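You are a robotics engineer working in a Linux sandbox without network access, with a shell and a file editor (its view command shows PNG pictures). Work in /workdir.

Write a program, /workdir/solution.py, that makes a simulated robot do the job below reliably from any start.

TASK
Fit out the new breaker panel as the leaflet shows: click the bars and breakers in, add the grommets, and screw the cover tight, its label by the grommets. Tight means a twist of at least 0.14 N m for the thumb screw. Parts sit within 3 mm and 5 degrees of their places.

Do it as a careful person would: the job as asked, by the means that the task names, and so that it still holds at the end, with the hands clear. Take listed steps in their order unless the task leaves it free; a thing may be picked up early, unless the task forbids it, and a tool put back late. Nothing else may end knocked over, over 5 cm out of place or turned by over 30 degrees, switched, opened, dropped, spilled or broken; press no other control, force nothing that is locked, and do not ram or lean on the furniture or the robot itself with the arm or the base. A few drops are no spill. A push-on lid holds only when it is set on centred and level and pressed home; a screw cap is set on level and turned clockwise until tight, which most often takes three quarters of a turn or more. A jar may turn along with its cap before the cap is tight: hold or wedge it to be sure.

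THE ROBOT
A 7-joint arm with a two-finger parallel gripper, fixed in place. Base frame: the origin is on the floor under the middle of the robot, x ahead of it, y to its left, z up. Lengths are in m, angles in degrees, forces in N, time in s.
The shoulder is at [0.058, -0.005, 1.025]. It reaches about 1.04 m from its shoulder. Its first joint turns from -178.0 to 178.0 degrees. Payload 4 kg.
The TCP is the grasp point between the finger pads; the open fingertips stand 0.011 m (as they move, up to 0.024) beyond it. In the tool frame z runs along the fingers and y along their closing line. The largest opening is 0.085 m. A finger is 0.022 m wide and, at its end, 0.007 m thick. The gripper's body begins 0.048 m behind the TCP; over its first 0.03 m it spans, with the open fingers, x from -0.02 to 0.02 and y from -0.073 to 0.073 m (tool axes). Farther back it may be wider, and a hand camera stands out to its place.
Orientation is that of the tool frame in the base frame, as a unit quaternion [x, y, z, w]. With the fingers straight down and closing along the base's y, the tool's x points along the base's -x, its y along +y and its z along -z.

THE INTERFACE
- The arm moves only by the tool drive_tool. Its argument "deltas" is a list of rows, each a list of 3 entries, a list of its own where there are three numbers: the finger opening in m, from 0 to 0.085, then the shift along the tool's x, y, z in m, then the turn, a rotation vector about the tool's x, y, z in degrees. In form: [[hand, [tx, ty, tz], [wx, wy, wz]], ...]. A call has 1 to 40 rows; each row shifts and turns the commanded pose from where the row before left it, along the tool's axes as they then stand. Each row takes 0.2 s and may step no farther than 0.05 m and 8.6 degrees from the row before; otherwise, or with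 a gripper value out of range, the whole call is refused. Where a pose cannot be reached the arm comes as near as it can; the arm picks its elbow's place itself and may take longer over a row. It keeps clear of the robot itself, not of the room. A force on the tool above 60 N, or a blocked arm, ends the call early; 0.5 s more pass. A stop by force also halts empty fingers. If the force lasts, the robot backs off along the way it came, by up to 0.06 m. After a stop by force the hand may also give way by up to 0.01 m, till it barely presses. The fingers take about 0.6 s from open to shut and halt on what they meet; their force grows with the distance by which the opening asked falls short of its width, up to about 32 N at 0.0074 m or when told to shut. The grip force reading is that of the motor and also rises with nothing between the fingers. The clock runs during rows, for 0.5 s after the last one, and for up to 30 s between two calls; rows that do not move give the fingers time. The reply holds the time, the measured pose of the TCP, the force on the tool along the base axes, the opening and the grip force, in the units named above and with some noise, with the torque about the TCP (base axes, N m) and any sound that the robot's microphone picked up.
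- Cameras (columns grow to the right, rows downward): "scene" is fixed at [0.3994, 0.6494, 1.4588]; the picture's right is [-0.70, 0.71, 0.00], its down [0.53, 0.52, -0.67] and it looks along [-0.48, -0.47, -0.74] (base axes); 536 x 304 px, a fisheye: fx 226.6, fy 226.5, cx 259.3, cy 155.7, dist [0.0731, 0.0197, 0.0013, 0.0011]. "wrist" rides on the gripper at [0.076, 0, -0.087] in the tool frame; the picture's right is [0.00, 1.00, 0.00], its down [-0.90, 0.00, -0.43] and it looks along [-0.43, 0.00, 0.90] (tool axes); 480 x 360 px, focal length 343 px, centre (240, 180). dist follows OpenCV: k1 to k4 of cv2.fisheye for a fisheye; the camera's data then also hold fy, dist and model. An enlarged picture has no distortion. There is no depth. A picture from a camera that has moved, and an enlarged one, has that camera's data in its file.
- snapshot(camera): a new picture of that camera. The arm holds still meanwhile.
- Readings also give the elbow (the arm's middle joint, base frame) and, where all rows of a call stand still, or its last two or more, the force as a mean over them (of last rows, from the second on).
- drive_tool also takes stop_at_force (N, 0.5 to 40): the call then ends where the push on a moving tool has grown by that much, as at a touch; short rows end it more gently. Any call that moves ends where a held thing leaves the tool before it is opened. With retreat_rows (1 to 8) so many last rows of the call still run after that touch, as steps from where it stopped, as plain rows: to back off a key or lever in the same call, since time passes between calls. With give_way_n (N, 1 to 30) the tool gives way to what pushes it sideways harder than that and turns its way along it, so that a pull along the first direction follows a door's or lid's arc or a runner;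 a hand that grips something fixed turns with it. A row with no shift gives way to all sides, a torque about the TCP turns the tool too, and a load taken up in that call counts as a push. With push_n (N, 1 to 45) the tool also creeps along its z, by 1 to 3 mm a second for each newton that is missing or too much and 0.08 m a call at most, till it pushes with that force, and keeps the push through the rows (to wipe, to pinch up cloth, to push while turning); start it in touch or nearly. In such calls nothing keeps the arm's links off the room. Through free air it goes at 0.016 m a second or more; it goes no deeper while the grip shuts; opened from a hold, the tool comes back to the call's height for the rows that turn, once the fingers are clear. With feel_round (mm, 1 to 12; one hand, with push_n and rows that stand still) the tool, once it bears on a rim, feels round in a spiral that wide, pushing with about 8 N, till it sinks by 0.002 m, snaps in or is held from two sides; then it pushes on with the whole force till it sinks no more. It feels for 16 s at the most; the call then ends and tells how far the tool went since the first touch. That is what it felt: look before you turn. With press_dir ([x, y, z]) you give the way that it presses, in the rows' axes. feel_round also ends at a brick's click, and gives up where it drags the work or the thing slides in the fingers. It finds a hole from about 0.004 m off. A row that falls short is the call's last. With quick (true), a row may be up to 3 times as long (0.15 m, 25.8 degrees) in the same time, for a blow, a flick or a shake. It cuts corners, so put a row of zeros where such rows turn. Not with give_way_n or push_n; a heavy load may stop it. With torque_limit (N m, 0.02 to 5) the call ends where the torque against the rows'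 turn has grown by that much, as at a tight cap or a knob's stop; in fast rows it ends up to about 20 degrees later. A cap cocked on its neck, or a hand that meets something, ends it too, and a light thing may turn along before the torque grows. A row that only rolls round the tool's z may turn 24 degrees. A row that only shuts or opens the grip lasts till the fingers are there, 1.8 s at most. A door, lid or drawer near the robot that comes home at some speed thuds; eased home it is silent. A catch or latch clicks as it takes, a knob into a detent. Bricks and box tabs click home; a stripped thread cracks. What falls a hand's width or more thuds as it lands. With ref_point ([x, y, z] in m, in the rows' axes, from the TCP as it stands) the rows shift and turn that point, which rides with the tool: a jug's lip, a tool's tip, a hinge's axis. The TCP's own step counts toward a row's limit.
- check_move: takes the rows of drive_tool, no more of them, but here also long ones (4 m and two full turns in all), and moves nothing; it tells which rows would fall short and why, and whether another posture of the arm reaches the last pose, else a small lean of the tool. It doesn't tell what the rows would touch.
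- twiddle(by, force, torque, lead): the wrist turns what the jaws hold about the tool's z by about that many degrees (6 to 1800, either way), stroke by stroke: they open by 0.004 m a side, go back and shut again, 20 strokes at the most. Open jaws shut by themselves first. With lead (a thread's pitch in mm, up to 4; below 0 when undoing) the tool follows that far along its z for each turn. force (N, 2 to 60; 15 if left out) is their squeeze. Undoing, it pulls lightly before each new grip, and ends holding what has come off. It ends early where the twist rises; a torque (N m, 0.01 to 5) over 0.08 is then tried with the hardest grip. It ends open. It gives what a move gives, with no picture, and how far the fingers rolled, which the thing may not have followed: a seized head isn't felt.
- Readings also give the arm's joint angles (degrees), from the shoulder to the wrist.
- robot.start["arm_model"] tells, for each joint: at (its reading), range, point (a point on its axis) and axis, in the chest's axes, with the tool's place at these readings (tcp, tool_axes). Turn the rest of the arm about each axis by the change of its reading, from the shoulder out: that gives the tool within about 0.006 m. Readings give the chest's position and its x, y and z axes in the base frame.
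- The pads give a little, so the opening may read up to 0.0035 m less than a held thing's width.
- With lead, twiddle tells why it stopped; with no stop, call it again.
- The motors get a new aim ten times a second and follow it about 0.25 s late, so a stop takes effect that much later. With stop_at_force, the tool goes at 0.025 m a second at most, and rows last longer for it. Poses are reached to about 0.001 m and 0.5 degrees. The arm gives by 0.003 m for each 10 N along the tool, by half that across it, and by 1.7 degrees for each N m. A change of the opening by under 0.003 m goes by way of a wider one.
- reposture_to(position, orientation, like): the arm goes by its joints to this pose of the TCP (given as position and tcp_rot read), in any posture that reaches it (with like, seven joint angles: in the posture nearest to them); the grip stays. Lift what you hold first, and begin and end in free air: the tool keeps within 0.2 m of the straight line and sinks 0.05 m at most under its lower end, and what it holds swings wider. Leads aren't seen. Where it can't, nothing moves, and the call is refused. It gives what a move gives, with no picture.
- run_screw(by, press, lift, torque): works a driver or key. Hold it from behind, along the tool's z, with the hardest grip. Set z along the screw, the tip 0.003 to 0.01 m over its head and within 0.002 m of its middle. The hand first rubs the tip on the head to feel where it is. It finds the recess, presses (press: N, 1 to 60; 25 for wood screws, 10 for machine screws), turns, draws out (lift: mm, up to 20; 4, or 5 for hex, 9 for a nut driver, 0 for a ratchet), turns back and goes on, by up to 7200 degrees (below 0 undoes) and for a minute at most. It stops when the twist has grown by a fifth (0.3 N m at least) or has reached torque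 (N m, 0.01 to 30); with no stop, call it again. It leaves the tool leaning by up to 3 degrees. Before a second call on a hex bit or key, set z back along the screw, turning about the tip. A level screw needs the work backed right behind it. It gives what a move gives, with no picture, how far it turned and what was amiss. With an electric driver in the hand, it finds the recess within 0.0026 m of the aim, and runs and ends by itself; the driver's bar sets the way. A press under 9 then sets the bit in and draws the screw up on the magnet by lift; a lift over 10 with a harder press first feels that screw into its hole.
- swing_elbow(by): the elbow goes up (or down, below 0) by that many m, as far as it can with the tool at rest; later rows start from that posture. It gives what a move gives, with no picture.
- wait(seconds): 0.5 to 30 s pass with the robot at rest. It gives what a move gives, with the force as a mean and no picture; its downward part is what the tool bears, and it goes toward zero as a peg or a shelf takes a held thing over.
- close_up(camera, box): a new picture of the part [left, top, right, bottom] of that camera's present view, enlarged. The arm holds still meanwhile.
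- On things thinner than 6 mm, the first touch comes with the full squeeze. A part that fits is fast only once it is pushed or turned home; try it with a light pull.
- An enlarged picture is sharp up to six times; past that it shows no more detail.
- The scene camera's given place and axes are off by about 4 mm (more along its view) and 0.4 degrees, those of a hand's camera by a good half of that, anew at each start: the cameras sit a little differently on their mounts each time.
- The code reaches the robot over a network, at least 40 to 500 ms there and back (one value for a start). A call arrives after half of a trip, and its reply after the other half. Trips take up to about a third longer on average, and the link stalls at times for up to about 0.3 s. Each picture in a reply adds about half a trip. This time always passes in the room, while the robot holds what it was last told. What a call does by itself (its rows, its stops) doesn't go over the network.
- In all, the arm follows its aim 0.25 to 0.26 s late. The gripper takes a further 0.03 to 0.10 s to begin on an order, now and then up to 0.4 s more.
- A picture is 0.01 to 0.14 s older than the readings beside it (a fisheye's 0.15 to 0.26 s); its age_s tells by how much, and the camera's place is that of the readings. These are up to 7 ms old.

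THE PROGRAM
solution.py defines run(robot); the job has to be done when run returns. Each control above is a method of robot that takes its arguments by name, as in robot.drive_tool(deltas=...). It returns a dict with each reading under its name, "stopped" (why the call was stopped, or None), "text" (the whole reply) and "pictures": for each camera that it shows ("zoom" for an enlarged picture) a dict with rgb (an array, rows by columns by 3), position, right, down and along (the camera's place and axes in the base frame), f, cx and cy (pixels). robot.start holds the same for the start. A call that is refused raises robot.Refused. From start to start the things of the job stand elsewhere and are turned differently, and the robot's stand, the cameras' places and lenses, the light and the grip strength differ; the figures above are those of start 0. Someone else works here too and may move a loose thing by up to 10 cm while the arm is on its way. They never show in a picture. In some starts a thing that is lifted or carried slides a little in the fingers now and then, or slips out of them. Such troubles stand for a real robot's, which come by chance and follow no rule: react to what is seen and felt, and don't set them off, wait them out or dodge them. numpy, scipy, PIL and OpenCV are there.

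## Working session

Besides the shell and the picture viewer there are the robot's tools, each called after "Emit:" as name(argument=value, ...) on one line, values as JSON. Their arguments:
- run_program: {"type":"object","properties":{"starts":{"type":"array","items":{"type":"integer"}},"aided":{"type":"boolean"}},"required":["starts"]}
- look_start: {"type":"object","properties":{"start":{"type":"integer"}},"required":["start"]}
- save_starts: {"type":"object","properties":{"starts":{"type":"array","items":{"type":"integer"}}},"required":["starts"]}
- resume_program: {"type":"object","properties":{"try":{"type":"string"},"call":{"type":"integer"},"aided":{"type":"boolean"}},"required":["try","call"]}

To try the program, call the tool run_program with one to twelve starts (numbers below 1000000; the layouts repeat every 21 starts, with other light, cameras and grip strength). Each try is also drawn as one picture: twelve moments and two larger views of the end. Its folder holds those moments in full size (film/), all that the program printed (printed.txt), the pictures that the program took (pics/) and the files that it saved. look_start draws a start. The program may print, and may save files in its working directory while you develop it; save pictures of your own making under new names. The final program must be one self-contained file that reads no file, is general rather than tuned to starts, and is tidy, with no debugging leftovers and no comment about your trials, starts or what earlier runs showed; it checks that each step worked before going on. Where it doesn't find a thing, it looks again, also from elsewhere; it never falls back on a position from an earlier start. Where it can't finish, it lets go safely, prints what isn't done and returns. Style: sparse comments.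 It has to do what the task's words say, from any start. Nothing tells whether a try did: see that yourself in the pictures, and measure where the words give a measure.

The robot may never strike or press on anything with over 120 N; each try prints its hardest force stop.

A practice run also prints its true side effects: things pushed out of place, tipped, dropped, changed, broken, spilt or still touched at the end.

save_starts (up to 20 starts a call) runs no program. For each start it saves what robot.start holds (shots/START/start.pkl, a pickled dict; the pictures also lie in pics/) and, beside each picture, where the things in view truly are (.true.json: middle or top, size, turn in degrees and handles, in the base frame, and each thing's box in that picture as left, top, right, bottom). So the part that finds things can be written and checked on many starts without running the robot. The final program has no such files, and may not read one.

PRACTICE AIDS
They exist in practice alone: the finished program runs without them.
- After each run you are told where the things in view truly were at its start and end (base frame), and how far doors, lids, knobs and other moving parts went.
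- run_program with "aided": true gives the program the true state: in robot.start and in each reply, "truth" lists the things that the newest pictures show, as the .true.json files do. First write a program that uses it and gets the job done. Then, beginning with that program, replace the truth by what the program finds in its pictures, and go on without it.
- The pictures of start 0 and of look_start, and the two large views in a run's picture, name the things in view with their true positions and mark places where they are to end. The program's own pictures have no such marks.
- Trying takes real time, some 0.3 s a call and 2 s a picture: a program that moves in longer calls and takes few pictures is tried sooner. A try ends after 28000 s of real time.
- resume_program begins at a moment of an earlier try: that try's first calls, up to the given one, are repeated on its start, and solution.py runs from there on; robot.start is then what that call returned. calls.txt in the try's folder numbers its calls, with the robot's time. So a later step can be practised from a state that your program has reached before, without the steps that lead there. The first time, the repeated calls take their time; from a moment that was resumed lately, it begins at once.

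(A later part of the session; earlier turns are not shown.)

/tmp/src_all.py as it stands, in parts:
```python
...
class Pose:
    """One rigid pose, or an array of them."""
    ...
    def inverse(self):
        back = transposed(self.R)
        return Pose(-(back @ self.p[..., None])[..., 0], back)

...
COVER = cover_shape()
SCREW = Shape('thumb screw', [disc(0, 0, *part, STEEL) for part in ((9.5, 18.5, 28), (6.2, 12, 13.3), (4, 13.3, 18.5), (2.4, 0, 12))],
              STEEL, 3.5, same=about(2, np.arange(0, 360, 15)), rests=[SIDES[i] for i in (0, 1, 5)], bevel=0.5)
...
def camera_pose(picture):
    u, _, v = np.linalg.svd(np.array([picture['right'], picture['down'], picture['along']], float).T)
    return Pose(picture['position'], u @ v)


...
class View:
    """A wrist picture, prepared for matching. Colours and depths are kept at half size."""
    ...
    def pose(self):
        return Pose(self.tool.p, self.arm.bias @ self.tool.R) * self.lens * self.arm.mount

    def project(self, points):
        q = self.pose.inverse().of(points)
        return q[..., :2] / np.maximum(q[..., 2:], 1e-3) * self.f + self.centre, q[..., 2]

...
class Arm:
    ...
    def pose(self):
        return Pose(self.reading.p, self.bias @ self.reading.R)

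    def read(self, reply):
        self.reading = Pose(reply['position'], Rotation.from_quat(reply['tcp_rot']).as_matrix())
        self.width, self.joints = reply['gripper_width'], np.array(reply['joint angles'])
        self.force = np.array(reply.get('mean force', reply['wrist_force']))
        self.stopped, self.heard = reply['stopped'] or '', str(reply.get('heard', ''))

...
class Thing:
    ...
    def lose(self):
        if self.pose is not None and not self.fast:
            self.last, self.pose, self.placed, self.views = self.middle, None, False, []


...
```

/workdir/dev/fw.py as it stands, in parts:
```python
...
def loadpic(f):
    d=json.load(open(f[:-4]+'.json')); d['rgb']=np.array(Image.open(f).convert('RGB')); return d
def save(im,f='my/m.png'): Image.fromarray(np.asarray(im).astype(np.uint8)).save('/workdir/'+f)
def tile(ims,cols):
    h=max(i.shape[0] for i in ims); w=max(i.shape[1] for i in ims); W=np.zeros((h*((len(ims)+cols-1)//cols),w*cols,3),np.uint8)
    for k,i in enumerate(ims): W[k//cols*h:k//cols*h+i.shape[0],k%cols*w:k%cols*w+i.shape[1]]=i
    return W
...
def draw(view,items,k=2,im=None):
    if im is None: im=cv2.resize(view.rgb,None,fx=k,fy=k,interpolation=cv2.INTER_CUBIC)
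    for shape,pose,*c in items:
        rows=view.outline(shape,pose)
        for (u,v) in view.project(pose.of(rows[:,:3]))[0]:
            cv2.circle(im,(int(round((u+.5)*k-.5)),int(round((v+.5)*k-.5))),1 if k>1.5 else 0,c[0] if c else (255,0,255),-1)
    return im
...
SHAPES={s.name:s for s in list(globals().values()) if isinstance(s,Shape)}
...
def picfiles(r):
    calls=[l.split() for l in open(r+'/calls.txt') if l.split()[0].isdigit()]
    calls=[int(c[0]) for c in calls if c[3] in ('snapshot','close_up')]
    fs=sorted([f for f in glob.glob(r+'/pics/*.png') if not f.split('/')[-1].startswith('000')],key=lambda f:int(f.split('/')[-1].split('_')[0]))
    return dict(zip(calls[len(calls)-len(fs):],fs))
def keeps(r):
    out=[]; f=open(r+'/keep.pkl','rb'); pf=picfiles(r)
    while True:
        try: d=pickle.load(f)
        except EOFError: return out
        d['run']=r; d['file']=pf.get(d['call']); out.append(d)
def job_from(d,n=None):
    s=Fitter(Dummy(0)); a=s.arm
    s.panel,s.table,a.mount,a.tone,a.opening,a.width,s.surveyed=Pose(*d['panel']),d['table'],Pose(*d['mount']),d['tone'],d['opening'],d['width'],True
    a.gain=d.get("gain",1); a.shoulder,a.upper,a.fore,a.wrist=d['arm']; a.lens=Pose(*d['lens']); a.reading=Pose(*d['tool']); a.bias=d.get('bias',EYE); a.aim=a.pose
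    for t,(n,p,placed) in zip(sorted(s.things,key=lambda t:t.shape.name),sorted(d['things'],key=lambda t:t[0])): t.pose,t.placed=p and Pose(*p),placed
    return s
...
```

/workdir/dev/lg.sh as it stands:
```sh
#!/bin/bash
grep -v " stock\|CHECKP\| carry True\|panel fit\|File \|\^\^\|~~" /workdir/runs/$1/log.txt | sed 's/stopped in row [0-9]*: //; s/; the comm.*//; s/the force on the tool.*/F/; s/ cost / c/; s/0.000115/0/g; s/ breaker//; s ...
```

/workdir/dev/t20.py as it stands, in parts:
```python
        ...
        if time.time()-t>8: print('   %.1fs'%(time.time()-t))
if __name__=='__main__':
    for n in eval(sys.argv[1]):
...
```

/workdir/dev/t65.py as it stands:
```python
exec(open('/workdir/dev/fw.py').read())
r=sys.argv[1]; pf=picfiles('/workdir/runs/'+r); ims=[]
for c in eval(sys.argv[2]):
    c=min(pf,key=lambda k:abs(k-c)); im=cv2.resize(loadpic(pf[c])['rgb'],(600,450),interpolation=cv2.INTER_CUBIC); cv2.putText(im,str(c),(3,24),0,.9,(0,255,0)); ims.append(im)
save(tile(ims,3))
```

```bash
cd /workdir/dev; ./lg.sh 025_start200 | sed -n '/^454 /,/^517 /p' | grep -v "fixture\|twins\|review grom\|hunt cover" | cut -c1-170 | head -50; cat fw.py; cat hn.py; cat t66.py
```

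```text
454 896/245  measure cover 0.932 0.988 0.792 [-0.116 0.006 -0.071] [0.131 0.081 0.068]
454 896/252 slide cover 122 0.07 0.004 [1.6 1.8 1.9 1.9 2.7] 0.456 from [330.4 -75.6 23.3] [-49.5 -49.5 0.0] [0.561 0.243 -0.792] to [324.8 -148.0 30.7] -40
456 905/252  inspect cover 0.843 0.983 0.725 [0.339 -0.465 0] -0.00353
461 914/252  slid 61.4 [-31.4 -29.7 3.5] [0.4 0.9 0.1] the held thing left t
469 925/253  review thumb screw 2 0.266 0.835 0.901 0.413 [0.289 0.515 0]
469 925/254    new [-0.581 0.337 0] 1.5 0.558 0.182 0.421 0.282 False
469 925/254    new [60.2 -0.2 -0.0] 1.5 0.323 0.167 0.141 -0.0746 False
469 925/254    new [-215.6 -11.7 -0.0] 0.438 0.735 -0.0646 0.55 0.141 False
469 925/254    new [-117.2 -6.6 0.0] 1.14 0.458 -0.291 0.322 -0.00223 False
469 925/254    new [-283.1 190.7 0.0] 0.0104 0 -0.986 0.579 -0.00511 False
469 925/260 
473 938/270 
473 938/281 slide cover 169 0.07 0.004 [1.2 1.2 1.2 1.2 1.2] 0.314 from [307.2 -118.8 20.1] [-49.5 -49.5 0.0] [0.486 0.123 -0.865] to [307.3 -177.6 30.9] -20
475 960/281  inspect cover 0.873 0.983 0.83 [0.249 -0.154 0] 0.0113
481 972/282  slid 70.3 [-49.4 -49.9 -0.1] [-0.3 -0.4 1.3] 
489 983/282  review thumb screw 2 0.306 0.848 0.906 0.526 [-0.058 0.646 0]
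489 983/283  review thumb screw 2 0.681 0.726 0.732 0.557 [-0.360 0.356 0]
489 983/283    new [-24.3 -0.5 0.0] 1.46 0.442 0.00538 0.188 0.0625 False
489 983/283    new [-255.1 -23.5 0.0] 0.469 0.631 -0.0949 0.48 0.0988 False
489 983/283    new [24.3 0.9 0.0] 1.5 0.439 -0.0189 0.165 0.0546 False
489 983/283    new [-241.1 101.9 0.0] 0.146 0.752 -1 0.742 0.0477 False
489 983/283    new [-294.5 -27.5 -0.0] 0.219 0.532 -0.894 0.344 0.0154 False
489 983/283    new [-285.0 170.9 0.0] 0.0104 0 0 0.432 -0.00417 False
489 983/292 
493 997/301 
493 997/302 move cover final c1.98 w 0.008 hold [-12.0 52.0 29.6] [0.609 0 -0.793] lean 31.4 37.5
495 1010/302  inspect cover 0.911 0.928 0.78 [0.923 0.920 0] 0.0136
495 1010/303  review thumb screw 1 0.0645 0.848 0.592 0.358 [-0.093 -0.204 0]
500 1018/303  grip 7.7 [0.9 -1.0 1.0] [1.4 -0.8 0.9]
503 1026/303  in hand cover 0.87 0.91 [0.565 -0.130 -0.339] [0.335 0 -0.053]
510 1035/303  lower [-1.1 0.1 0.9] [-0.2 -1.1 -1.9]  F
517 1045/304  measure cover 0.924 0.476 0.77 [-0.478 -0.188 0.746] [-0.039 0.133 0.275]
import glob, json, pickle, time, sys
SRC=''.join(open(f).read() for f in sorted(glob.glob('/workdir/src/*.py')))
open('/tmp/src_all.py','w').write(SRC); exec(compile(SRC,'/tmp/src_all.py','exec'))
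from PIL import Image
def loadpic(f):
    d=json.load(open(f[:-4]+'.json')); d['rgb']=np.array(Image.open(f).convert('RGB')); return d
def save(im,f='my/m.png'): Image.fromarray(np.asarray(im).astype(np.uint8)).save('/workdir/'+f)
def tile(ims,cols):
    h=max(i.shape[0] for i in ims); w=max(i.shape[1] for i in ims); W=np.zeros((h*((len(ims)+cols-1)//cols),w*cols,3),np.uint8)
    for k,i in enumerate(ims): W[k//cols*h:k//cols*h+i.shape[0],k%cols*w:k%cols*w+i.shape[1]]=i
    return W
class FakeArm:
    def __init__(s): s.mount=Pose(); s.gain=1; s.tone=TABLE_TONE; s.width=0.085; s.lens=Pose([0.076,0,-0.0876],np.array([[0,1,0],[-0.9028,0,-0.43],[-0.43,0,0.9028]]).T)
    def view(s,pic,width=0.085):
        if isinstance(pic,str): pic=loadpic(pic)
        s.pose=s.reading=camera_pose(pic)*s.lens.inverse(); s.bias=EYE; s.width=width; return View(pic,s)
def draw(view,items,k=2,im=None):
    if im is None: im=cv2.resize(view.rgb,None,fx=k,fy=k,interpolation=cv2.INTER_CUBIC)
    for shape,pose,*c in items:
        rows=view.outline(shape,pose)
        for (u,v) in view.project(pose.of(rows[:,:3]))[0]:
            cv2.circle(im,(int(round((u+.5)*k-.5)),int(round((v+.5)*k-.5))),1 if k>1.5 else 0,c[0] if c else (255,0,255),-1)
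    return im
PAL=np.array([(200,160,110),(255,240,190),(130,130,140),(0,0,0),(255,0,0),(0,0,255),(255,255,0),(0,170,0),(255,255,255),(190,130,0),(150,220,255),(255,0,255)],np.uint8)
RUNS=sorted(glob.glob('/workdir/runs/011_start*')+glob.glob('/workdir/runs/012_start*'))
def loadrun(r):
    a=FakeArm(); fs=sorted(glob.glob(r+'/pics/*_wrist.png'))[1:]
    c=pickle.load(open(r+'/cal.pkl','rb')); a.mount=Pose(*c['mount'])
    vs=[a.view(f) for f in fs[-13:]]
    a.tone=np.median([v.tone for v in vs[:6]],0); vs=[a.view(f) for f in fs[-13:]]
    return a,vs,Pose(*c['panel'])
SHAPES={s.name:s for s in list(globals().values()) if isinstance(s,Shape)}
def loaditems(r): return [(SHAPES[n],Pose(p,R)) for n,p,R in pickle.load(open(r+'/items.pkl','rb'))]
np.set_printoptions(suppress=True,linewidth=250,precision=2)
def fmt(a):
    if isinstance(a,(float,np.floating)): return '%.3g'%a
    if isinstance(a,np.ndarray): return '['+' '.join('%.*f'%(1 if np.abs(a).max()>1.01 else 3,x) for x in a.ravel())+']'
    if isinstance(a,list): return '['+' '.join(map(fmt,a))+']'
    return str(a)
QUIET=[0]
def log(*a):
    if not QUIET[0]: print(*map(fmt,a))
def keep(*a): pass
note=keep
class Dummy:
    Refused=KeyError
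    def __init__(s,n): s.start=pickle.load(open(f'/workdir/shots/{n}/start.pkl','rb'))
def job_of(r):
    n=int(r.split('start')[1])%21; s=Fitter(Dummy(n)); items=loaditems(r); s.panel=items[0][1]; s.table=s.panel.p[2]-0.0004; s.surveyed=True
    for sh,p in items[1:]: next(t for t in s.things if t.shape is sh and t.pose is None).pose=p
    return s
def picfiles(r):
    calls=[l.split() for l in open(r+'/calls.txt') if l.split()[0].isdigit()]
    calls=[int(c[0]) for c in calls if c[3] in ('snapshot','close_up')]
    fs=sorted([f for f in glob.glob(r+'/pics/*.png') if not f.split('/')[-1].startswith('000')],key=lambda f:int(f.split('/')[-1].split('_')[0]))
    return dict(zip(calls[len(calls)-len(fs):],fs))
def keeps(r):
    out=[]; f=open(r+'/keep.pkl','rb'); pf=picfiles(r)
    while True:
        try: d=pickle.load(f)
        except EOFError: return out
        d['run']=r; d['file']=pf.get(d['call']); out.append(d)
def job_from(d,n=None):
    s=Fitter(Dummy(0)); a=s.arm
    s.panel,s.table,a.mount,a.tone,a.opening,a.width,s.surveyed=Pose(*d['panel']),d['table'],Pose(*d['mount']),d['tone'],d['opening'],d['width'],True
    a.gain=d.get("gain",1); a.shoulder,a.upper,a.fore,a.wrist=d['arm']; a.lens=Pose(*d['lens']); a.reading=Pose(*d['tool']); a.bias=d.get('bias',EYE); a.aim=a.pose
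    for t,(n,p,placed) in zip(sorted(s.things,key=lambda t:t.shape.name),sorted(d['things'],key=lambda t:t[0])): t.pose,t.placed=p and Pose(*p),placed
    return s
def view_of(d,s=None):
    s=s or job_from(d); return View(loadpic(d['file']),s.arm)
def ortho2(view,pose,origin,u,v,ulim,vlim,k=8):
    U,V=np.meshgrid(np.arange(ulim[0],ulim[1],1/k),np.arange(vlim[1],vlim[0],-1/k))
    P=(np.array(origin)+U[...,None]*np.array(u)+V[...,None]*np.array(v))*MM
    px=view.project(pose.of(P.reshape(-1,3)))[0].reshape(U.shape+(2,)).astype(np.float32)
    im=cv2.remap(view.rgb,px,None,cv2.INTER_CUBIC)
    for x in range(int(np.ceil(ulim[0]/5)*5),int(ulim[1]),5):
        cv2.line(im,(int((x-ulim[0])*k),0),(int((x-ulim[0])*k),10 if x%10==0 else 5),(255,0,255))
        if x%10==0: cv2.putText(im,str(x),(int((x-ulim[0])*k)+2,18),0,.35,(255,0,255))
    for y in range(int(np.ceil(vlim[0]/5)*5),int(vlim[1]),5):
        cv2.line(im,(0,int((vlim[1]-y)*k)),(10,int((vlim[1]-y)*k)),(255,0,255)); cv2.putText(im,str(y),(12,int((vlim[1]-y)*k)+3),0,.35,(255,0,255))
    return im
exec(open('/workdir/dev/fw.py').read())
def notes(r):
    out=[]
    try: f=open(r+'/notes.pkl','rb')
    except FileNotFoundError: return out
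    while True:
        try: out.append(pickle.load(f))
        except EOFError: return out
def case(n,call,run='019'):
    r=f'/workdir/runs/{run}_start{n}'; row=min([x for x in notes(r) if x[1]=='seek'],key=lambda x:abs(x[0]-call))
    end,_,st,first,name,last,t,pose=row
    s=job_from(st); s.arm.width=0.085; pf=picfiles(r)
    thing=next(x for x in s.things if x.shape.name==name and x.pose is None); thing.last=last
    def view(c):
        pic=loadpic(pf[c]); s.arm.reading=camera_pose(pic)*s.arm.lens.inverse(); v=View(pic,s.arm); v.call=c; return v
    return s,thing,[view(c) for c in sorted(pf) if first<c<=end],t,pose and Pose(*pose)
def crop(v,centre,items=(),half=70,k=3):
    u=v.project(centre)[0]; im=draw(v,items,k); x,y=(np.clip(u,half,[480-half,360-half])*k).astype(int); h=half*k
    im=im[y-h:y+h,x-h:x+h].copy(); cv2.putText(im,str(v.call),(3,14),0,.5,(0,255,0)); return im
GT={(g[0],g[1]):g for g in pickle.load(open('/workdir/my/gt019.pkl','rb'))}
def gt(n,c): g=GT[n,c]; return Pose(g[3],g[4])
exec(open('/workdir/dev/hn.py').read())
QUIET[0]=1
part=int(sys.argv[1]); sel=eval(sys.argv[2]) if len(sys.argv)>2 else None
cases=[g for g in GT.values() if not (g[0]==105 and g[1]>1100 or g[0]==114 and g[1]>70 or g[0]==116 and g[1]==178)]
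cases=[g for g in cases if (g[0],g[1]) in sel] if sel else cases
ok=0;T=0
for n,c,name,p,R,err,tilt in cases[part::2]:
    s,thing,vs,t,pose=case(n,c); P=Pose(p,R); sh=thing.shape
    for x in s.things: x.fast=x.placed and x.shape not in (GROMMET,SCREW,COVER)
    spot=np.r_[thing.last[:2],s.table+0.03]; out=[]; good=False
    if np.linalg.norm((P.of(sh.middle)-spot)[:2])>0.2 or not vs[0].shows(P.of(sh.middle)): continue
    for k in (2,4):
        t0=time.time(); s.review(vs[k-2:k],spot,0.25); fs=[f for f in s.hunt(thing,vs[:k],spot,0.2) if f.likely]; T+=time.time()-t0
        ref=s.sight(s.evidence(sh,vs[:k],thing),P)
        if fs:
            f=fs[0]; d=np.linalg.norm(f.pose.of(sh.middle)-P.of(sh.middle))/MM; a=sh.apart(f.pose.R,P.R); good=d<5 and a<15
            out.append('d %.0f a %.0f [%.2f %.2f %.2f m %.2f]'%(d,a,f.fit,f.colour,f.edge,f.merit))
        else: out.append('none')
        out.append('ref [%.2f %.2f %.2f m %.2f l %.2f]'%(ref.fit,ref.colour,ref.edge,ref.merit,ref.lead))
        if good: break
    ok+=good and k==2
    if not (good and k==2) or sel: print(n,c,name,(s.panel.inverse().of(P.of(sh.middle))/MM).round(),tilt,*out,'GOOD' if good else 'BAD',flush=True)
print('first-time ok',ok,'of',len(cases[part::2]),'time',T)
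```

```bash
cd /workdir/dev; grep -n "thumb screw" ../runs/025_start200/log.txt | grep -v " stock" | head -40 | cut -c1-170;  grep  "stock thumb" ../runs/025_start200/log.txt | head -20 | cut -c1-170
```

```text
136:    hunt thumb screw [-432.3 8.7 9.1] [-1.000 -0.000 0.000] [61.4 -52.5 52.9 1.9 18.5] 8.82 
137:    hunt thumb screw [-393.6 -116.2 13.6] [-0.000 -0.000 -1.000] [74.5 -47.7 65.7 1.9 10.1] 9.5 
138:    hunt thumb screw [-431.4 5.4 9.1] [-1.000 -0.000 -0.000] [66.2 -46.3 58.1 1.9 20.6] -6.26 
139:    hunt thumb screw [-427.5 12.3 17.9] [-0.971 0.237 0.031] [59.5 -64.0 42.8 1.0 17.3] 8.96
151:    hunt thumb screw [-147.9 -89.5 64.6] [0.560 -0.827 -0.055] [75.8 97.8 39.9 5.2 5.6] 2.03 
152:    hunt thumb screw [-164.8 -19.1 62.6] [0.765 0.252 0.593] [30.1 50.3 12.2 4.8 15.7] -0.374 
153:    hunt thumb screw [-144.0 -89.6 62.5] [0.489 -0.864 -0.121] [76.7 91.0 36.9 4.2 4.0] 2.49 
154:    hunt thumb screw [-141.5 -96.6 61.8] [0.440 -0.853 0.280] [67.5 76.0 20.0 3.9 4.0] 11.9
156:    hunt thumb screw [-161.7 -83.9 13.2] [0.569 -0.576 0.587] [43.4 46.1 20.0 5.0 17.7] 9.45 
157:    hunt thumb screw [-161.4 -84.0 13.3] [0.570 -0.574 0.588] [40.9 46.6 17.4 4.5 13.3] 9.66 
158:    hunt thumb screw [-163.5 -83.0 11.3] [0.560 -0.574 0.597] [39.5 34.5 14.5 3.9 22.6] 7.7 
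159:    hunt thumb screw [-155.0 -63.7 10.9] [0.513 -0.615 0.599] [42.3 46.8 11.2 3.7 15.3] 9.09
166:    hunt thumb screw [53.9 -201.9 15.2] [-0.728 0.272 0.630] [20.5 58.4 13.1 4.5 13.7] 6.96 
167:    hunt thumb screw [57.8 -201.0 15.7] [-0.588 0.089 0.804] [47.8 34.0 18.2 4.2 10.1] 3.36 
168:    hunt thumb screw [88.4 -195.6 26.7] [0.741 -0.124 0.660] [56.0 40.4 20.5 4.1 7.3] 3.57 
169:    hunt thumb screw [56.9 -199.6 19.7] [-0.506 0.433 0.746] [42.6 33.1 13.3 3.8 10.9] 4.4
171:    hunt thumb screw [93.3 -232.0 14.1] [0.000 0.000 1.000] [79.0 -2.7 59.8 12.4 33.1] 8.28 
172:    hunt thumb screw [93.3 -232.0 14.1] [0.000 0.000 1.000] [79.1 -2.9 61.3 12.1 32.3] 8.24 
173:    hunt thumb screw [93.4 -232.0 14.1] [-0.000 -0.000 1.000] [79.6 -3.7 62.4 11.8 31.5] 8.27 
174:    hunt thumb screw [93.3 -232.0 14.1] [-0.000 0.000 1.000] [78.4 -2.8 59.5 11.7 31.9] 8.21
179:99 269/153  review thumb screw 2 0.331 0.822 0.75 0.371 [0.161 0.233 -0.000]
180:99 269/153  review thumb screw 2 0.347 0.778 0.671 0.43 [-0.203 0.388 0.000]
181:99 269/153  review thumb screw 2 0.298 0.806 0.686 0.387 [0.076 0.178 -0.000]
183:    hunt thumb screw [136.4 -267.8 13.6] [-0.000 0.000 -1.000] [82.0 43.8 50.9 39.3 67.7] -30 
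184:    hunt thumb screw [136.4 -267.8 13.6] [-0.000 0.000 -1.000] [82.4 44.3 52.2 38.7 65.3] -30 
185:    hunt thumb screw [136.4 -267.8 13.6] [-0.000 0.000 -1.000] [82.0 42.7 51.0 37.6 64.1] -30 
186:    hunt thumb screw [139.9 -272.3 6.8] [-0.917 -0.169 0.360] [65.1 10.8 30.5 15.5 50.8] -30
188:    hunt thumb screw [136.9 -267.8 13.6] [0.000 0.000 -1.000] [83.0 59.2 53.3 42.4 64.5] -30 
189:    hunt thumb screw [136.9 -267.8 13.6] [0.000 0.000 -1.000] [83.2 54.2 51.4 40.9 63.7] -30 
190:    hunt thumb screw [136.9 -267.7 13.6] [0.000 0.000 -1.000] [83.2 51.9 51.1 40.3 63.7] -30 
191:    hunt thumb screw [139.8 -265.3 16.4] [-0.471 0.125 -0.873] [60.8 52.3 29.7 25.8 61.7] -30
307:359 729/208  review thumb screw 1 0.0484 0.751 0.879 0.427 [-0.141 -0.568 0.000]
308:359 729/208  review thumb screw 1 0.00403 0 0 0 [0.000 0.000 0.000]
323:395 779/211  review thumb screw 1 0.00403 0 0 0 [0.000 0.000 0.000]
324:395 779/211  review thumb screw 1 0.141 0.753 0.741 0.284 [-0.235 -0.684 -0.000]
335:426 839/226  review thumb screw 2 0.222 0.875 0.491 0.357 [-0.164 0.076 0.000]
359:450 889/244  review thumb screw 2 0.375 0.824 0.773 0.389 [-0.053 -0.056 -0.000]
365:469 925/253  review thumb screw 2 0.266 0.835 0.901 0.413 [0.289 0.515 0.000]
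387:489 983/282  review thumb screw 2 0.306 0.848 0.906 0.526 [-0.058 0.646 -0.000]
388:489 983/283  review thumb screw 2 0.681 0.726 0.732 0.557 [-0.360 0.356 0.000]
28 48/48  stock thumb screw [67.2 -184.6 -0.9] 0.785 0.705 0.328 0.881 1.07 -2.02 True
28 48/48  stock thumb screw [186.3 -219.1 -0.9] 0.818 0.423 0.314 0.485 0.69 -1.98 True
28 48/48  stock thumb screw [92.8 -232.6 -1.2] 0.711 0.486 0.344 0.452 0.718 -1.75 True
28 48/48  stock thumb screw [133.9 -263.6 -1.2] 0.594 0.00167 0.228 0.103 0.528 -30 False
28 48/48  stock thumb screw [110.6 224.4 -0.4] 0.662 -0.207 0.434 0.034 0.145 -2.75 False
28 48/48  stock thumb screw [-371.4 375.2 -0.4] 0.259 0.617 0.0311 0.0132 0.0806 -30 False
28 48/48  stock thumb screw [-360.5 75.3 -0.3] 0.613 -0.266 0.446 0.0106 0.137 18.1 False
28 48/48  stock thumb screw [-300.5 -76.9 -0.4] 0.748 0 0.848 0.00561 0.0161 16.4 False
28 48/48  stock thumb screw [-392.1 387.9 -0.4] 0.124 0.714 0.199 0.00251 0.0202 -30 False
28 48/48  stock thumb screw [-358.3 -229.0 -0.4] 0 0 0.699 -0.00161 0.00403 5.73 False
28 48/48  stock thumb screw [-388.7 84.5 -0.3] 0.594 -0.342 0.438 -0.00437 0.113 17.9 False
28 48/48  stock thumb screw [-535.6 -273.4 -0.6] 0.38 -0.0793 0.137 -0.00671 0.145 -30 False
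28 48/48  stock thumb screw [-244.5 -51.4 -0.5] 0.722 -1 0.262 -0.00765 0.0645 19.7 False
28 48/48  stock thumb screw [-309.5 35.6 -0.7] 0.724 -0.561 0.438 -0.0148 0.105 20.3 False
34 87/53  stock thumb screw [126.2 -264.5 -0.7] 0.562 0.226 0.21 0.137 0.464 -23.5 False
34 87/53  stock thumb screw [-322.5 -162.8 -0.5] 0.684 -0.0715 0.547 0.0354 0.133 20.2 False
34 87/53  stock thumb screw [-487.5 -198.0 -0.4] 0 0 0.657 -0.00161 0.00403 7.87 False
34 87/53  stock thumb screw [-354.8 -85.3 -0.4] 0.644 -0.663 0.298 -0.00919 0.0645 17.7 False
34 87/53  stock thumb screw [48.9 65.7 -0.4] 0 -0.58 0.532 -0.028 0.00403 13.9 False
38 93/54  stock thumb screw [138.0 -274.2 -1.0] 0.669 0.754 0.256 0.268 0.323 -30 False
```

```bash
cd /workdir/dev; grep -n "stock screw strip\|stock thumb" ../runs/025_start200/log.txt | awk '$0~/True|strip/' | head -20 | cut -c1-150; sed -n 130,200p ../runs/025_start200/log.txt | grep -v "^    hunt\|stock" | cut -c1-140 | head -30; ls ../runs/025_start200/pics | head -3; cat ../runs/025_start200/printed.txt | head; ls ../shots/11 ../shots/11/pics
```

```text
13:28 48/15  stock screw strip [95.2 -205.2 -0.4] 0.897 0.789 0.749 2.13 3.27 -30 True
14:28 48/15  stock screw strip [95.2 -205.2 -0.4] 0.897 0.789 0.749 2.13 3.27 16 0
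15:28 48/15  stock screw strip [95.4 -205.2 -0.4] 0.894 0.775 0.747 2.1 3.25 16 0
16:28 48/15  stock screw strip [322.0 -193.8 -0.4] 0.617 0.233 0.401 0.349 1.36 -2.56 0
17:28 48/15  stock screw strip [321.6 68.5 -0.4] 0.751 0.63 0.59 0.173 0.435 -2.19 0
72:28 48/48  stock thumb screw [67.2 -184.6 -0.9] 0.785 0.705 0.328 0.881 1.07 -2.02 True
73:28 48/48  stock thumb screw [186.3 -219.1 -0.9] 0.818 0.423 0.314 0.485 0.69 -1.98 True
74:28 48/48  stock thumb screw [92.8 -232.6 -1.2] 0.711 0.486 0.344 0.452 0.718 -1.75 True
79 158/66  review double breaker 2 0.797 0.917 0.748 0.52 [-0.272 -0.257 -0.000]
79 158/66  review yellow breaker 2 0.984 0.873 0.795 0.549 [-0.040 -0.062 -0.000]
79 158/66  review main breaker 2 0.617 0.848 0.801 0.499 [-0.879 0.163 -0.000]
79 158/81 
83 179/82  review double breaker 2 0.682 0.842 0.671 0.542 [-0.251 0.068 -0.000]
83 179/82  review red breaker 2 0.91 0.79 0.714 0.476 [0.304 0.390 -0.000]
83 179/82  review red breaker 2 0.152 0.817 0.423 0.594 [0.3 1.2 -0.0]
83 179/82  review red breaker 2 1.29 0.795 0.596 0.511 [-0.081 0.061 -0.000]
83 179/83  review blue breaker 2 1.3 0.883 0.7 0.621 [-0.012 -0.078 -0.000]
83 179/83  review blue breaker 2 1.14 0.822 0.78 0.565 [-0.278 -0.069 -0.000]
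83 179/83  review yellow breaker 2 1.15 0.802 0.578 0.556 [0.134 0.207 -0.000]
83 179/83  review main breaker 2 1.05 0.906 0.911 0.553 [-0.089 -0.261 -0.000]
83 179/83  review ground bar 2 0.912 0.714 0.94 0.393 [0.587 -0.386 0.000]
83 179/83  review neutral bar 2 0.792 0.704 0.818 0.353 [1.5 0.2 -0.0]
83 179/96 
87 200/113 
91 221/114  fixture screw strip 0.463 0.919 0.67 0.799 0.305
91 221/114  review blue breaker 2 0.762 0.816 0.595 0.529 [0.082 -0.167 -0.000]
91 221/114  review ground bar 2 1.49 0.773 0.838 0.545 [0.349 -0.200 0.000]
91 221/114  review neutral bar 2 1.5 0.739 0.857 0.519 [0.152 -0.050 0.000]
91 221/114  review grommet 2 1.27 0.876 0.525 0.545 [0.092 -0.287 0.000]
91 221/131 
95 244/151 
99 269/152  fixture screw strip 1.09 0.94 0.856 0.862 0.832
99 269/152  review ground bar 2 0.743 0.689 0.924 0.316 [-0.4 1.2 0.0]
99 269/152  review grommet 2 1.06 0.891 0.399 0.545 [-0.087 0.232 0.000]
99 269/152  review grommet 2 1.05 0.951 0.487 0.649 [0.222 0.422 0.000]
99 269/153  review thumb screw 2 0.331 0.822 0.75 0.371 [0.161 0.233 -0.000]
99 269/153  review thumb screw 2 0.347 0.778 0.671 0.43 [-0.203 0.388 0.000]
99 269/153  review thumb screw 2 0.298 0.806 0.686 0.387 [0.076 0.178 -0.000]
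000_scene.json
000_scene.png
000_wrist.json
Stopped: a thumb screw is nowhere to be found.
Not done: thumb screw not fitted, thumb screw not known to be tight, thumb screw not known to be tight, thumb screw not known to be tight.
../shots/11:
pics
start.pkl

../shots/11/pics:
000_scene.json
000_scene.png
000_scene.true.json
000_wrist.json
000_wrist.png
000_wrist.true.json
```

```bash
cd /workdir/dev; OMP_NUM_THREADS=1 python3 t65.py 025_start200 "[20,22,24,26,38,99]"
```

```text
(no output)
```

View /workdir/my/m.png

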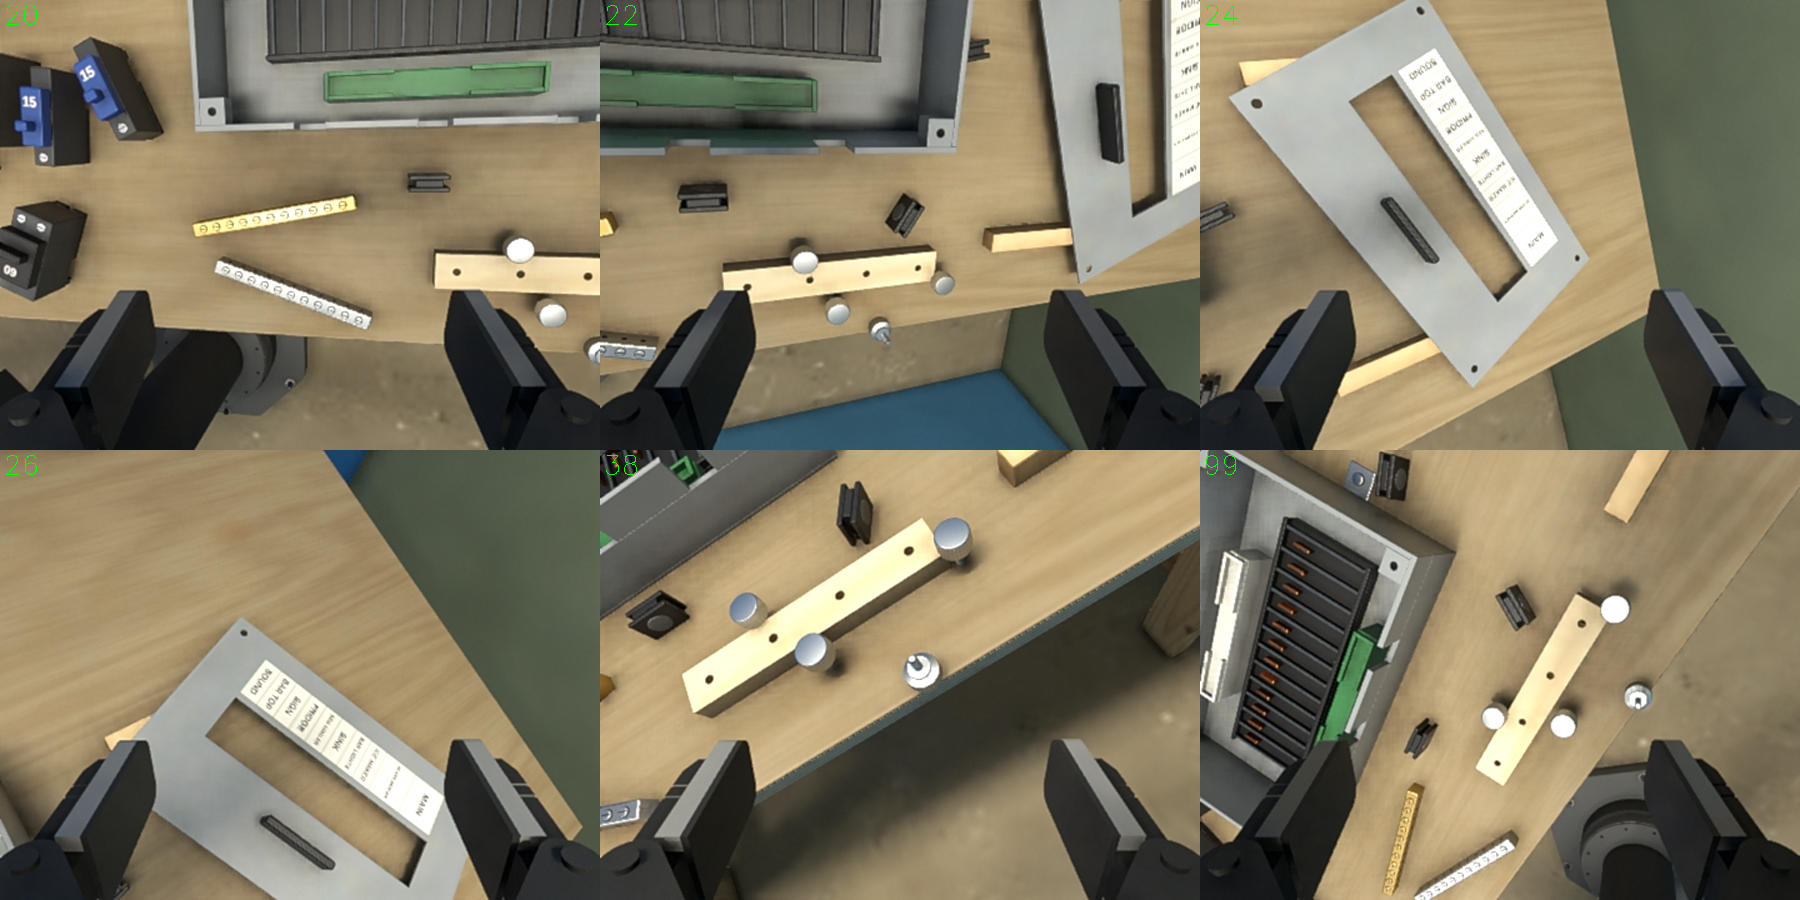

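```bash
cd /workdir/dev; for n in 200 202 210; do echo == $n; ./lg.sh 025_start$n | sed -n '/is not in its place/,$p' | grep -v "review\|fixture" | head -22 | cut -c1-140; done; cat > t76.py <<'E'
exec(open('/workdir/dev/fw.py').read())
def seekcase(n,call,count=6,run='025'):
    r=f'/workdir/runs/{run}_start{n}'; ks=keeps(r); d=min(ks,key=lambda d:abs(d['call']-call)); s=job_from(d); s.arm.width=0.085; pf=picfiles(r)
    for t in s.things: t.fast=t.placed and t.shape not in (SCREW,COVER)
    P=Pose(*d['pose']); sh=SHAPES[d['shape']]
    thing=min([t for t in s.things if t.shape is sh and t.pose is not None],key=lambda t:np.linalg.norm(t.pose.p-P.p)); thing.lose()
    def view(c):
        pic=loadpic(pf[c]); s.arm.reading=camera_pose(pic)*s.arm.lens.inverse(); v=View(pic,s.arm); v.call=c; return v
    return s,thing,[view(c) for c in sorted(pf) if c>d['call']][:count]
def crop(v,centre,items=(),half=70,k=3):
    u=v.project(centre)[0]; im=draw(v,items,k); x,y=(np.clip(u,half,[480-half,360-half])*k).astype(int); h=half*k
    im=im[y-h:y+h,x-h:x+h].copy(); cv2.putText(im,str(v.call),(3,14),0,.5,(0,255,0)); return im
if __name__=='__main__':
    ims=[]
    for n,c in ((200,617),(202,461),(210,501)):
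        s,t,vs=seekcase(n,c,4); ims+=[crop(v,t.last,(),50,4) for v in vs]
    save(tile(ims,4))
E
OMP_NUM_THREADS=1 python3 t76.py
```

```text
== 200
617 1209/322 MISHAP the thumb screw is not in its place
622 1215/342 
    hunt thumb screw [-241.6 191.0 41.5] [0.660 -0.517 0.545] [84.0 -55.8 45.3 7.6 31.0] 11.5 
    hunt thumb screw [-235.8 189.6 41.7] [0.605 -0.592 0.532] [80.3 -44.9 51.5 7.3 32.7] 10.6 
    hunt thumb screw [-229.8 194.5 38.8] [0.344 0.810 -0.475] [76.9 -64.6 43.9 5.8 37.9] 6.53 
    hunt thumb screw [-237.9 187.9 45.6] [0.707 -0.441 0.553] [79.5 -49.7 40.9 5.7 29.8] 5.82
626 1241/374 
    hunt thumb screw [25.6 95.8 65.3] [-0.980 -0.199 0.015] [67.6 -46.8 53.7 3.2 27.8] -5.25 
    hunt thumb screw [43.3 97.8 55.5] [0.994 -0.069 0.087] [72.8 -28.7 60.6 3.0 12.5] 3.16 
    hunt thumb screw [46.9 108.5 59.2] [0.999 0.012 0.033] [63.9 -34.1 53.8 2.9 25.8] 0.847 
    hunt thumb screw [19.1 97.3 64.8] [-0.956 -0.236 0.173] [58.9 -41.2 48.5 2.7 40.3] -6.04
630 1275/416 
    hunt thumb screw [18.2 85.1 59.1] [0.021 0.998 -0.063] [74.4 -17.9 48.9 4.5 20.2] 6.08 
    hunt thumb screw [14.5 95.8 63.2] [-0.066 -0.998 0.025] [63.2 -53.0 57.5 4.3 82.3] -4.57 
    hunt thumb screw [8.2 96.3 64.5] [-0.842 0.534 0.085] [64.9 -47.1 54.0 3.3 75.8] -5.57 
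    hunt thumb screw [19.4 95.2 65.0] [0.440 -0.895 -0.068] [64.6 -50.6 45.9 1.5 70.6] -3.75
634 1311/435 
    hunt thumb screw [-453.4 -362.8 5.6] [0.817 0.031 0.575] [44.0 26.8 14.7 3.7 14.9] -30 
    hunt thumb screw [-454.6 -360.1 8.5] [0.825 0.049 0.563] [42.2 25.9 14.8 3.4 16.1] -30 
    hunt thumb screw [-453.4 -362.7 5.5] [0.807 0.033 0.589] [37.0 28.1 15.0 2.8 14.9] -30 
    hunt thumb screw [-456.8 -359.4 9.2] [0.831 -0.056 0.553] [39.7 23.6 15.0 2.7 15.3] -30
638 1338/455 
== 202
461 1002/180 MISHAP the thumb screw is not in its place
466 1009/198 
    hunt thumb screw [127.0 99.9 9.1] [-1.0 0 0] [67.0 -52.3 47.0 4.6 25.0] 6.4 
    hunt thumb screw [128.9 93.5 9.0] [0.866 -0.5 0] [74.8 -51.8 50.7 4.1 15.3] 9.96 
    hunt thumb screw [125.6 93.4 9.1] [-1.0 0 0] [77.6 -56.8 54.2 4.0 14.1] 6.4 
    hunt thumb screw [109.3 -45.1 70.6] [0.977 -0.2 -0.071] [72.3 -33.6 30.2 4.0 20.2] 10.6
470 1033/222 
    hunt thumb screw [235.1 271.0 8.3] [0.482 -0.754 0.446] [61.7 57.9 30.8 9.6 13.7] -30 
    hunt thumb screw [224.1 230.9 9.1] [-1.0 0 0] [71.6 -28.9 62.0 9.5 37.1] -30 
    hunt thumb screw [234.9 268.2 8.7] [0.699 -0.588 0.407] [53.1 42.7 24.3 8.0 15.3] -30 
    hunt thumb screw [235.2 270.6 8.0] [-0.883 0.178 0.435] [61.2 40.5 28.3 8.0 12.9] -30
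474 1062/240 
    hunt thumb screw [230.3 332.2 19.3] [0.451 0.277 0.849] [59.3 56.0 34.3 21.1 54.0] -30 
    hunt thumb screw [225.9 339.1 14.5] [0.511 0.296 0.807] [55.7 54.7 32.7 19.6 54.0] -30 
    hunt thumb screw [226.1 333.5 9.1] [0.948 0.210 0.241] [45.5 64.0 27.5 19.0 41.9] -30 
    hunt thumb screw [226.4 334.4 9.1] [-1.0 0 0] [42.3 65.7 19.9 18.9 50.8] -30
474 1062/242 move thumb screw final c1.33 w 0.019 hold [-2.4 -4.2 41.6] [0.250 0.433 -0.866] lean 30 30
476 1086/242  inspect thumb screw 0.68 0.989 0.341 [-0.268 -0.862 0] 0.43
481 1094/242  grip 18.8 [0.192 -0.742 -0.184] [-0.180 -0.070 0.080]
484 1101/243  in hand thumb screw 0.809 0.935 [-1.0 -0.5 -6.1] [0 0.224 0]
491 1112/243  lower [0.1 0.6 1.8] [0.3 -0.3 0.3]  F
495 1117/243  verify 0.742 0.415 0.334 [-0.0 0.1 -1.0] [-0.113 -0.019 0]
== 210
501 1049/159 MISHAP the thumb screw is not in its place
506 1056/168 
    hunt thumb screw [174.5 91.2 13.6] [0 0 -1.0] [83.7 58.8 50.4 29.0 44.8] -1.26 
    hunt thumb screw [174.4 91.2 13.6] [0 0 -1.0] [82.4 61.6 45.7 28.0 44.4] -2.96 
    hunt thumb screw [174.2 91.1 13.6] [0 0 -1.0] [82.2 59.5 44.6 27.5 42.3] -0.968 
    hunt thumb screw [170.1 88.7 21.6] [0.397 0.147 -0.906] [72.7 48.2 40.7 21.3 45.6] 0.596
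510 1071/175 
    hunt thumb screw [174.3 91.3 13.6] [0 0 -1.0] [84.2 61.2 47.2 33.0 49.2] -0.945 
    hunt thumb screw [174.3 91.3 13.6] [0 0 -1.0] [84.1 61.2 46.4 32.9 49.2] -0.947 
    hunt thumb screw [174.4 91.3 13.6] [0 0 -1.0] [82.9 59.8 47.2 31.4 47.6] -0.974 
    hunt thumb screw [174.3 91.4 13.6] [0 0 -1.0] [82.6 48.7 45.6 29.5 47.6] -1.75
510 1071/176 move thumb screw final c1.88 w 0.019 hold [-4.8 -8.3 39.9] [0.354 0.612 -0.707] lean 45 45
512 1083/176  inspect thumb screw 0.741 0.861 0.334 [0.190 -0.150 0] 0.0799
518 1095/176  grip 19.1 [0.115 0.455 -0.058] [0.2 0.8 2.3]
521 1101/177  in hand thumb screw 0.738 0.748 [0.9 0.2 -5.9] [0 -0.156 0]
527 1110/177  lower [-0.4 0.4 2.8] [-0.7 0.9 -1.5]  F
528 1117/177  felt [-0.9 0.6 1.2] [-0.7 0.5 2.2] 
532 1122/177  verify 0.815 0.0659 0.416 [-0.043 0.255 -0.448] [-0.488 0.074 0.001]
532 1122/177 FILLED 17
532 1122/178 move thumb screw final c0.827 w 0.019 hold [7.0 -7.0 41.1] [-0.183 0.183 -0.966] lean 15 15
534 1127/178  inspect thumb screw 0.785 0.957 0.435 [0.239 -0.541 0] -0.321
540 1137/178  grip 18.6 [0.397 -0.545 0.272] [-0.1 0.540 0.810]
```

View /workdir/my/m.png

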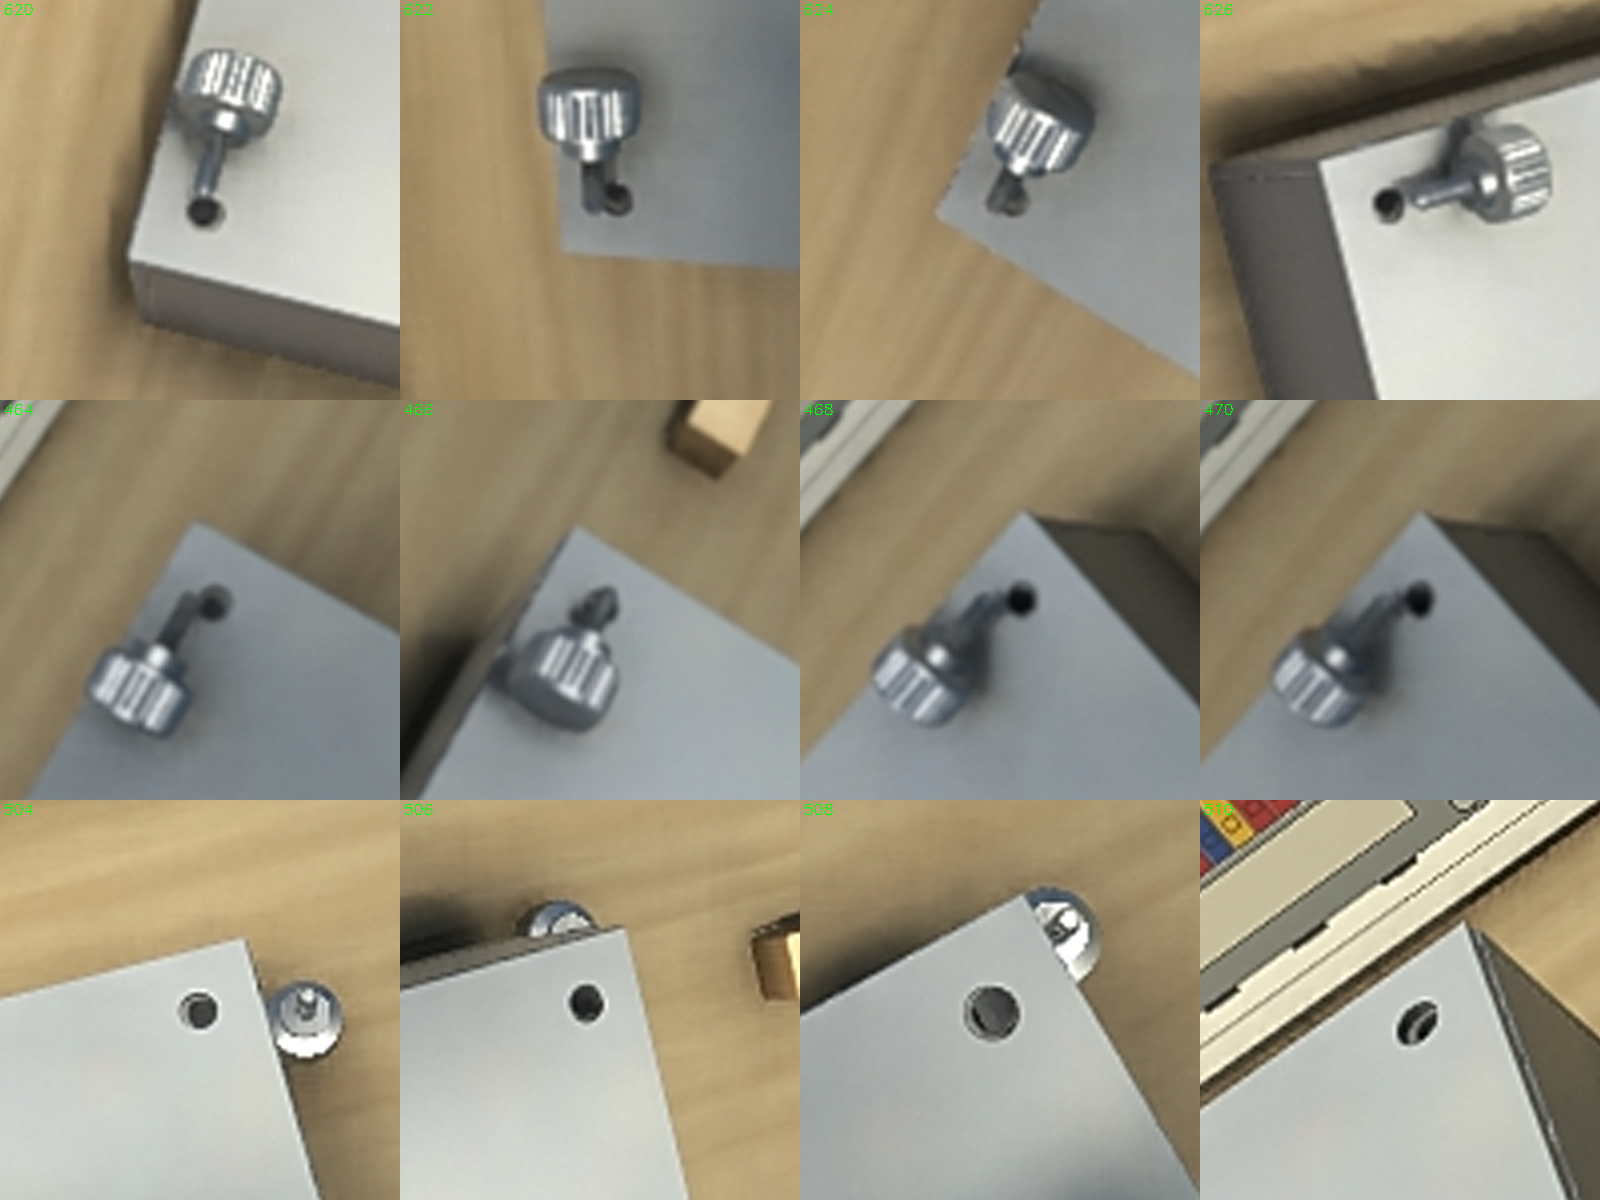

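```bash
cd /workdir/dev; sed -n 238,280p ../src/c_vision.py; cat sub.py
```

```text
    def terms(self, poses, count=None):
        """Colour evidence, area seen, edge evidence, edge length seen and the plain area that shows edges.
        With a count, only so many points are used, and no edges that known things explain."""
        shape = self.shape
        skin, edges = shape.skin[:count], shape.edges[:count]
        layer = 2 * np.searchsorted(shape.colours, skin[:, 7]) + (poses.R[:, 2] @ skin[:, 3:6].T < 0.6)
        share = skin[:, 6] * shape.skin[:, 6].sum() / skin[:, 6].sum()
        result = np.zeros((5, len(poses)))
        for view, gains in zip(self.views, self.gains):
            seen = view.pose.inverse() * poses
            n = np.nonzero(view.shows(poses.of([shape.middle])[:, 0], -shape.radius * view.f / 0.25))[0]
            seen = seen[n]
            eye = seen.inverse().p
            far = np.linalg.norm(eye, axis=1)[:, None]

            def facing(rows, i):
                return (eye @ rows[:, i:i + 3].T - np.sum(rows[:, :3] * rows[:, i:i + 3], 1)) / far

            index, free, _ = self.pixels(view, seen, skin[:, :3])
            area = np.maximum(facing(skin, 3), 0) * free
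            result[0, n] += (gains.ravel()[index + layer[n] * view.depth.size] * area) @ share
            result[1, n] += area @ share
            result[4, n] += (view.busy[index] * area) @ (share * (skin[:, 7] == BLACK))
            index, free, q = self.pixels(view, seen, edges[:, :3])
            a, b = facing(edges, 6), facing(edges, 9)
            free = free * np.where(a * b < 0, 1, (a > 0) * (edges[:, 12] == 0) * 0.7)
            t = edges[:, 3:6].astype(np.float32) @ transposed(seen.R).astype(np.float32)
            du, dv = t[..., 0] * q[..., 2] - q[..., 0] * t[..., 2], t[..., 1] * q[..., 2] - q[..., 1] * t[..., 2]
            field = (view.fresh if count else view.field).reshape(-1, 2)[index]
            agree = (field[..., 0] * (dv * dv - du * du) - 2 * field[..., 1] * du * dv) / (du * du + dv * dv + 1e-12)
            length = shape.step * len(shape.edges) / len(edges)
            result[2, n] += (agree * free).sum(1) * length
            result[3, n] += free.sum(1) * length
        return result

    def score(self, poses, count):
        colour, _, edge, length, busy = np.concatenate(
            [self.terms(poses[first:first + 4000], count) for first in range(0, len(poses), 4000)], 1)
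        return colour + (edge - 0.15 * length) * 1.5 * self.shape.step - self.clutter * busy

    def guesses(self, count, turns, floor, within, key):
        """Poses that put a random point of the shape that has the key colour on a random pixel of that colour."""
import glob
def sub(f,a,b,n=1):
    f=glob.glob('/workdir/src/'+f+'_*.py')[0] if len(f)==1 else f
    s=open(f).read(); assert s.count(a)>=1,(f,a); open(f,'w').write(s.replace(a,b) if n==0 else s.replace(a,b,n))
def cut(f,a,b,new=''):
    f=glob.glob('/workdir/src/'+f+'_*.py')[0] if len(f)==1 else f
    s=open(f).read(); i=s.index(a); j=s.index(b,i+1) if b else len(s); open(f,'w').write(s[:i]+new+s[j:])
```

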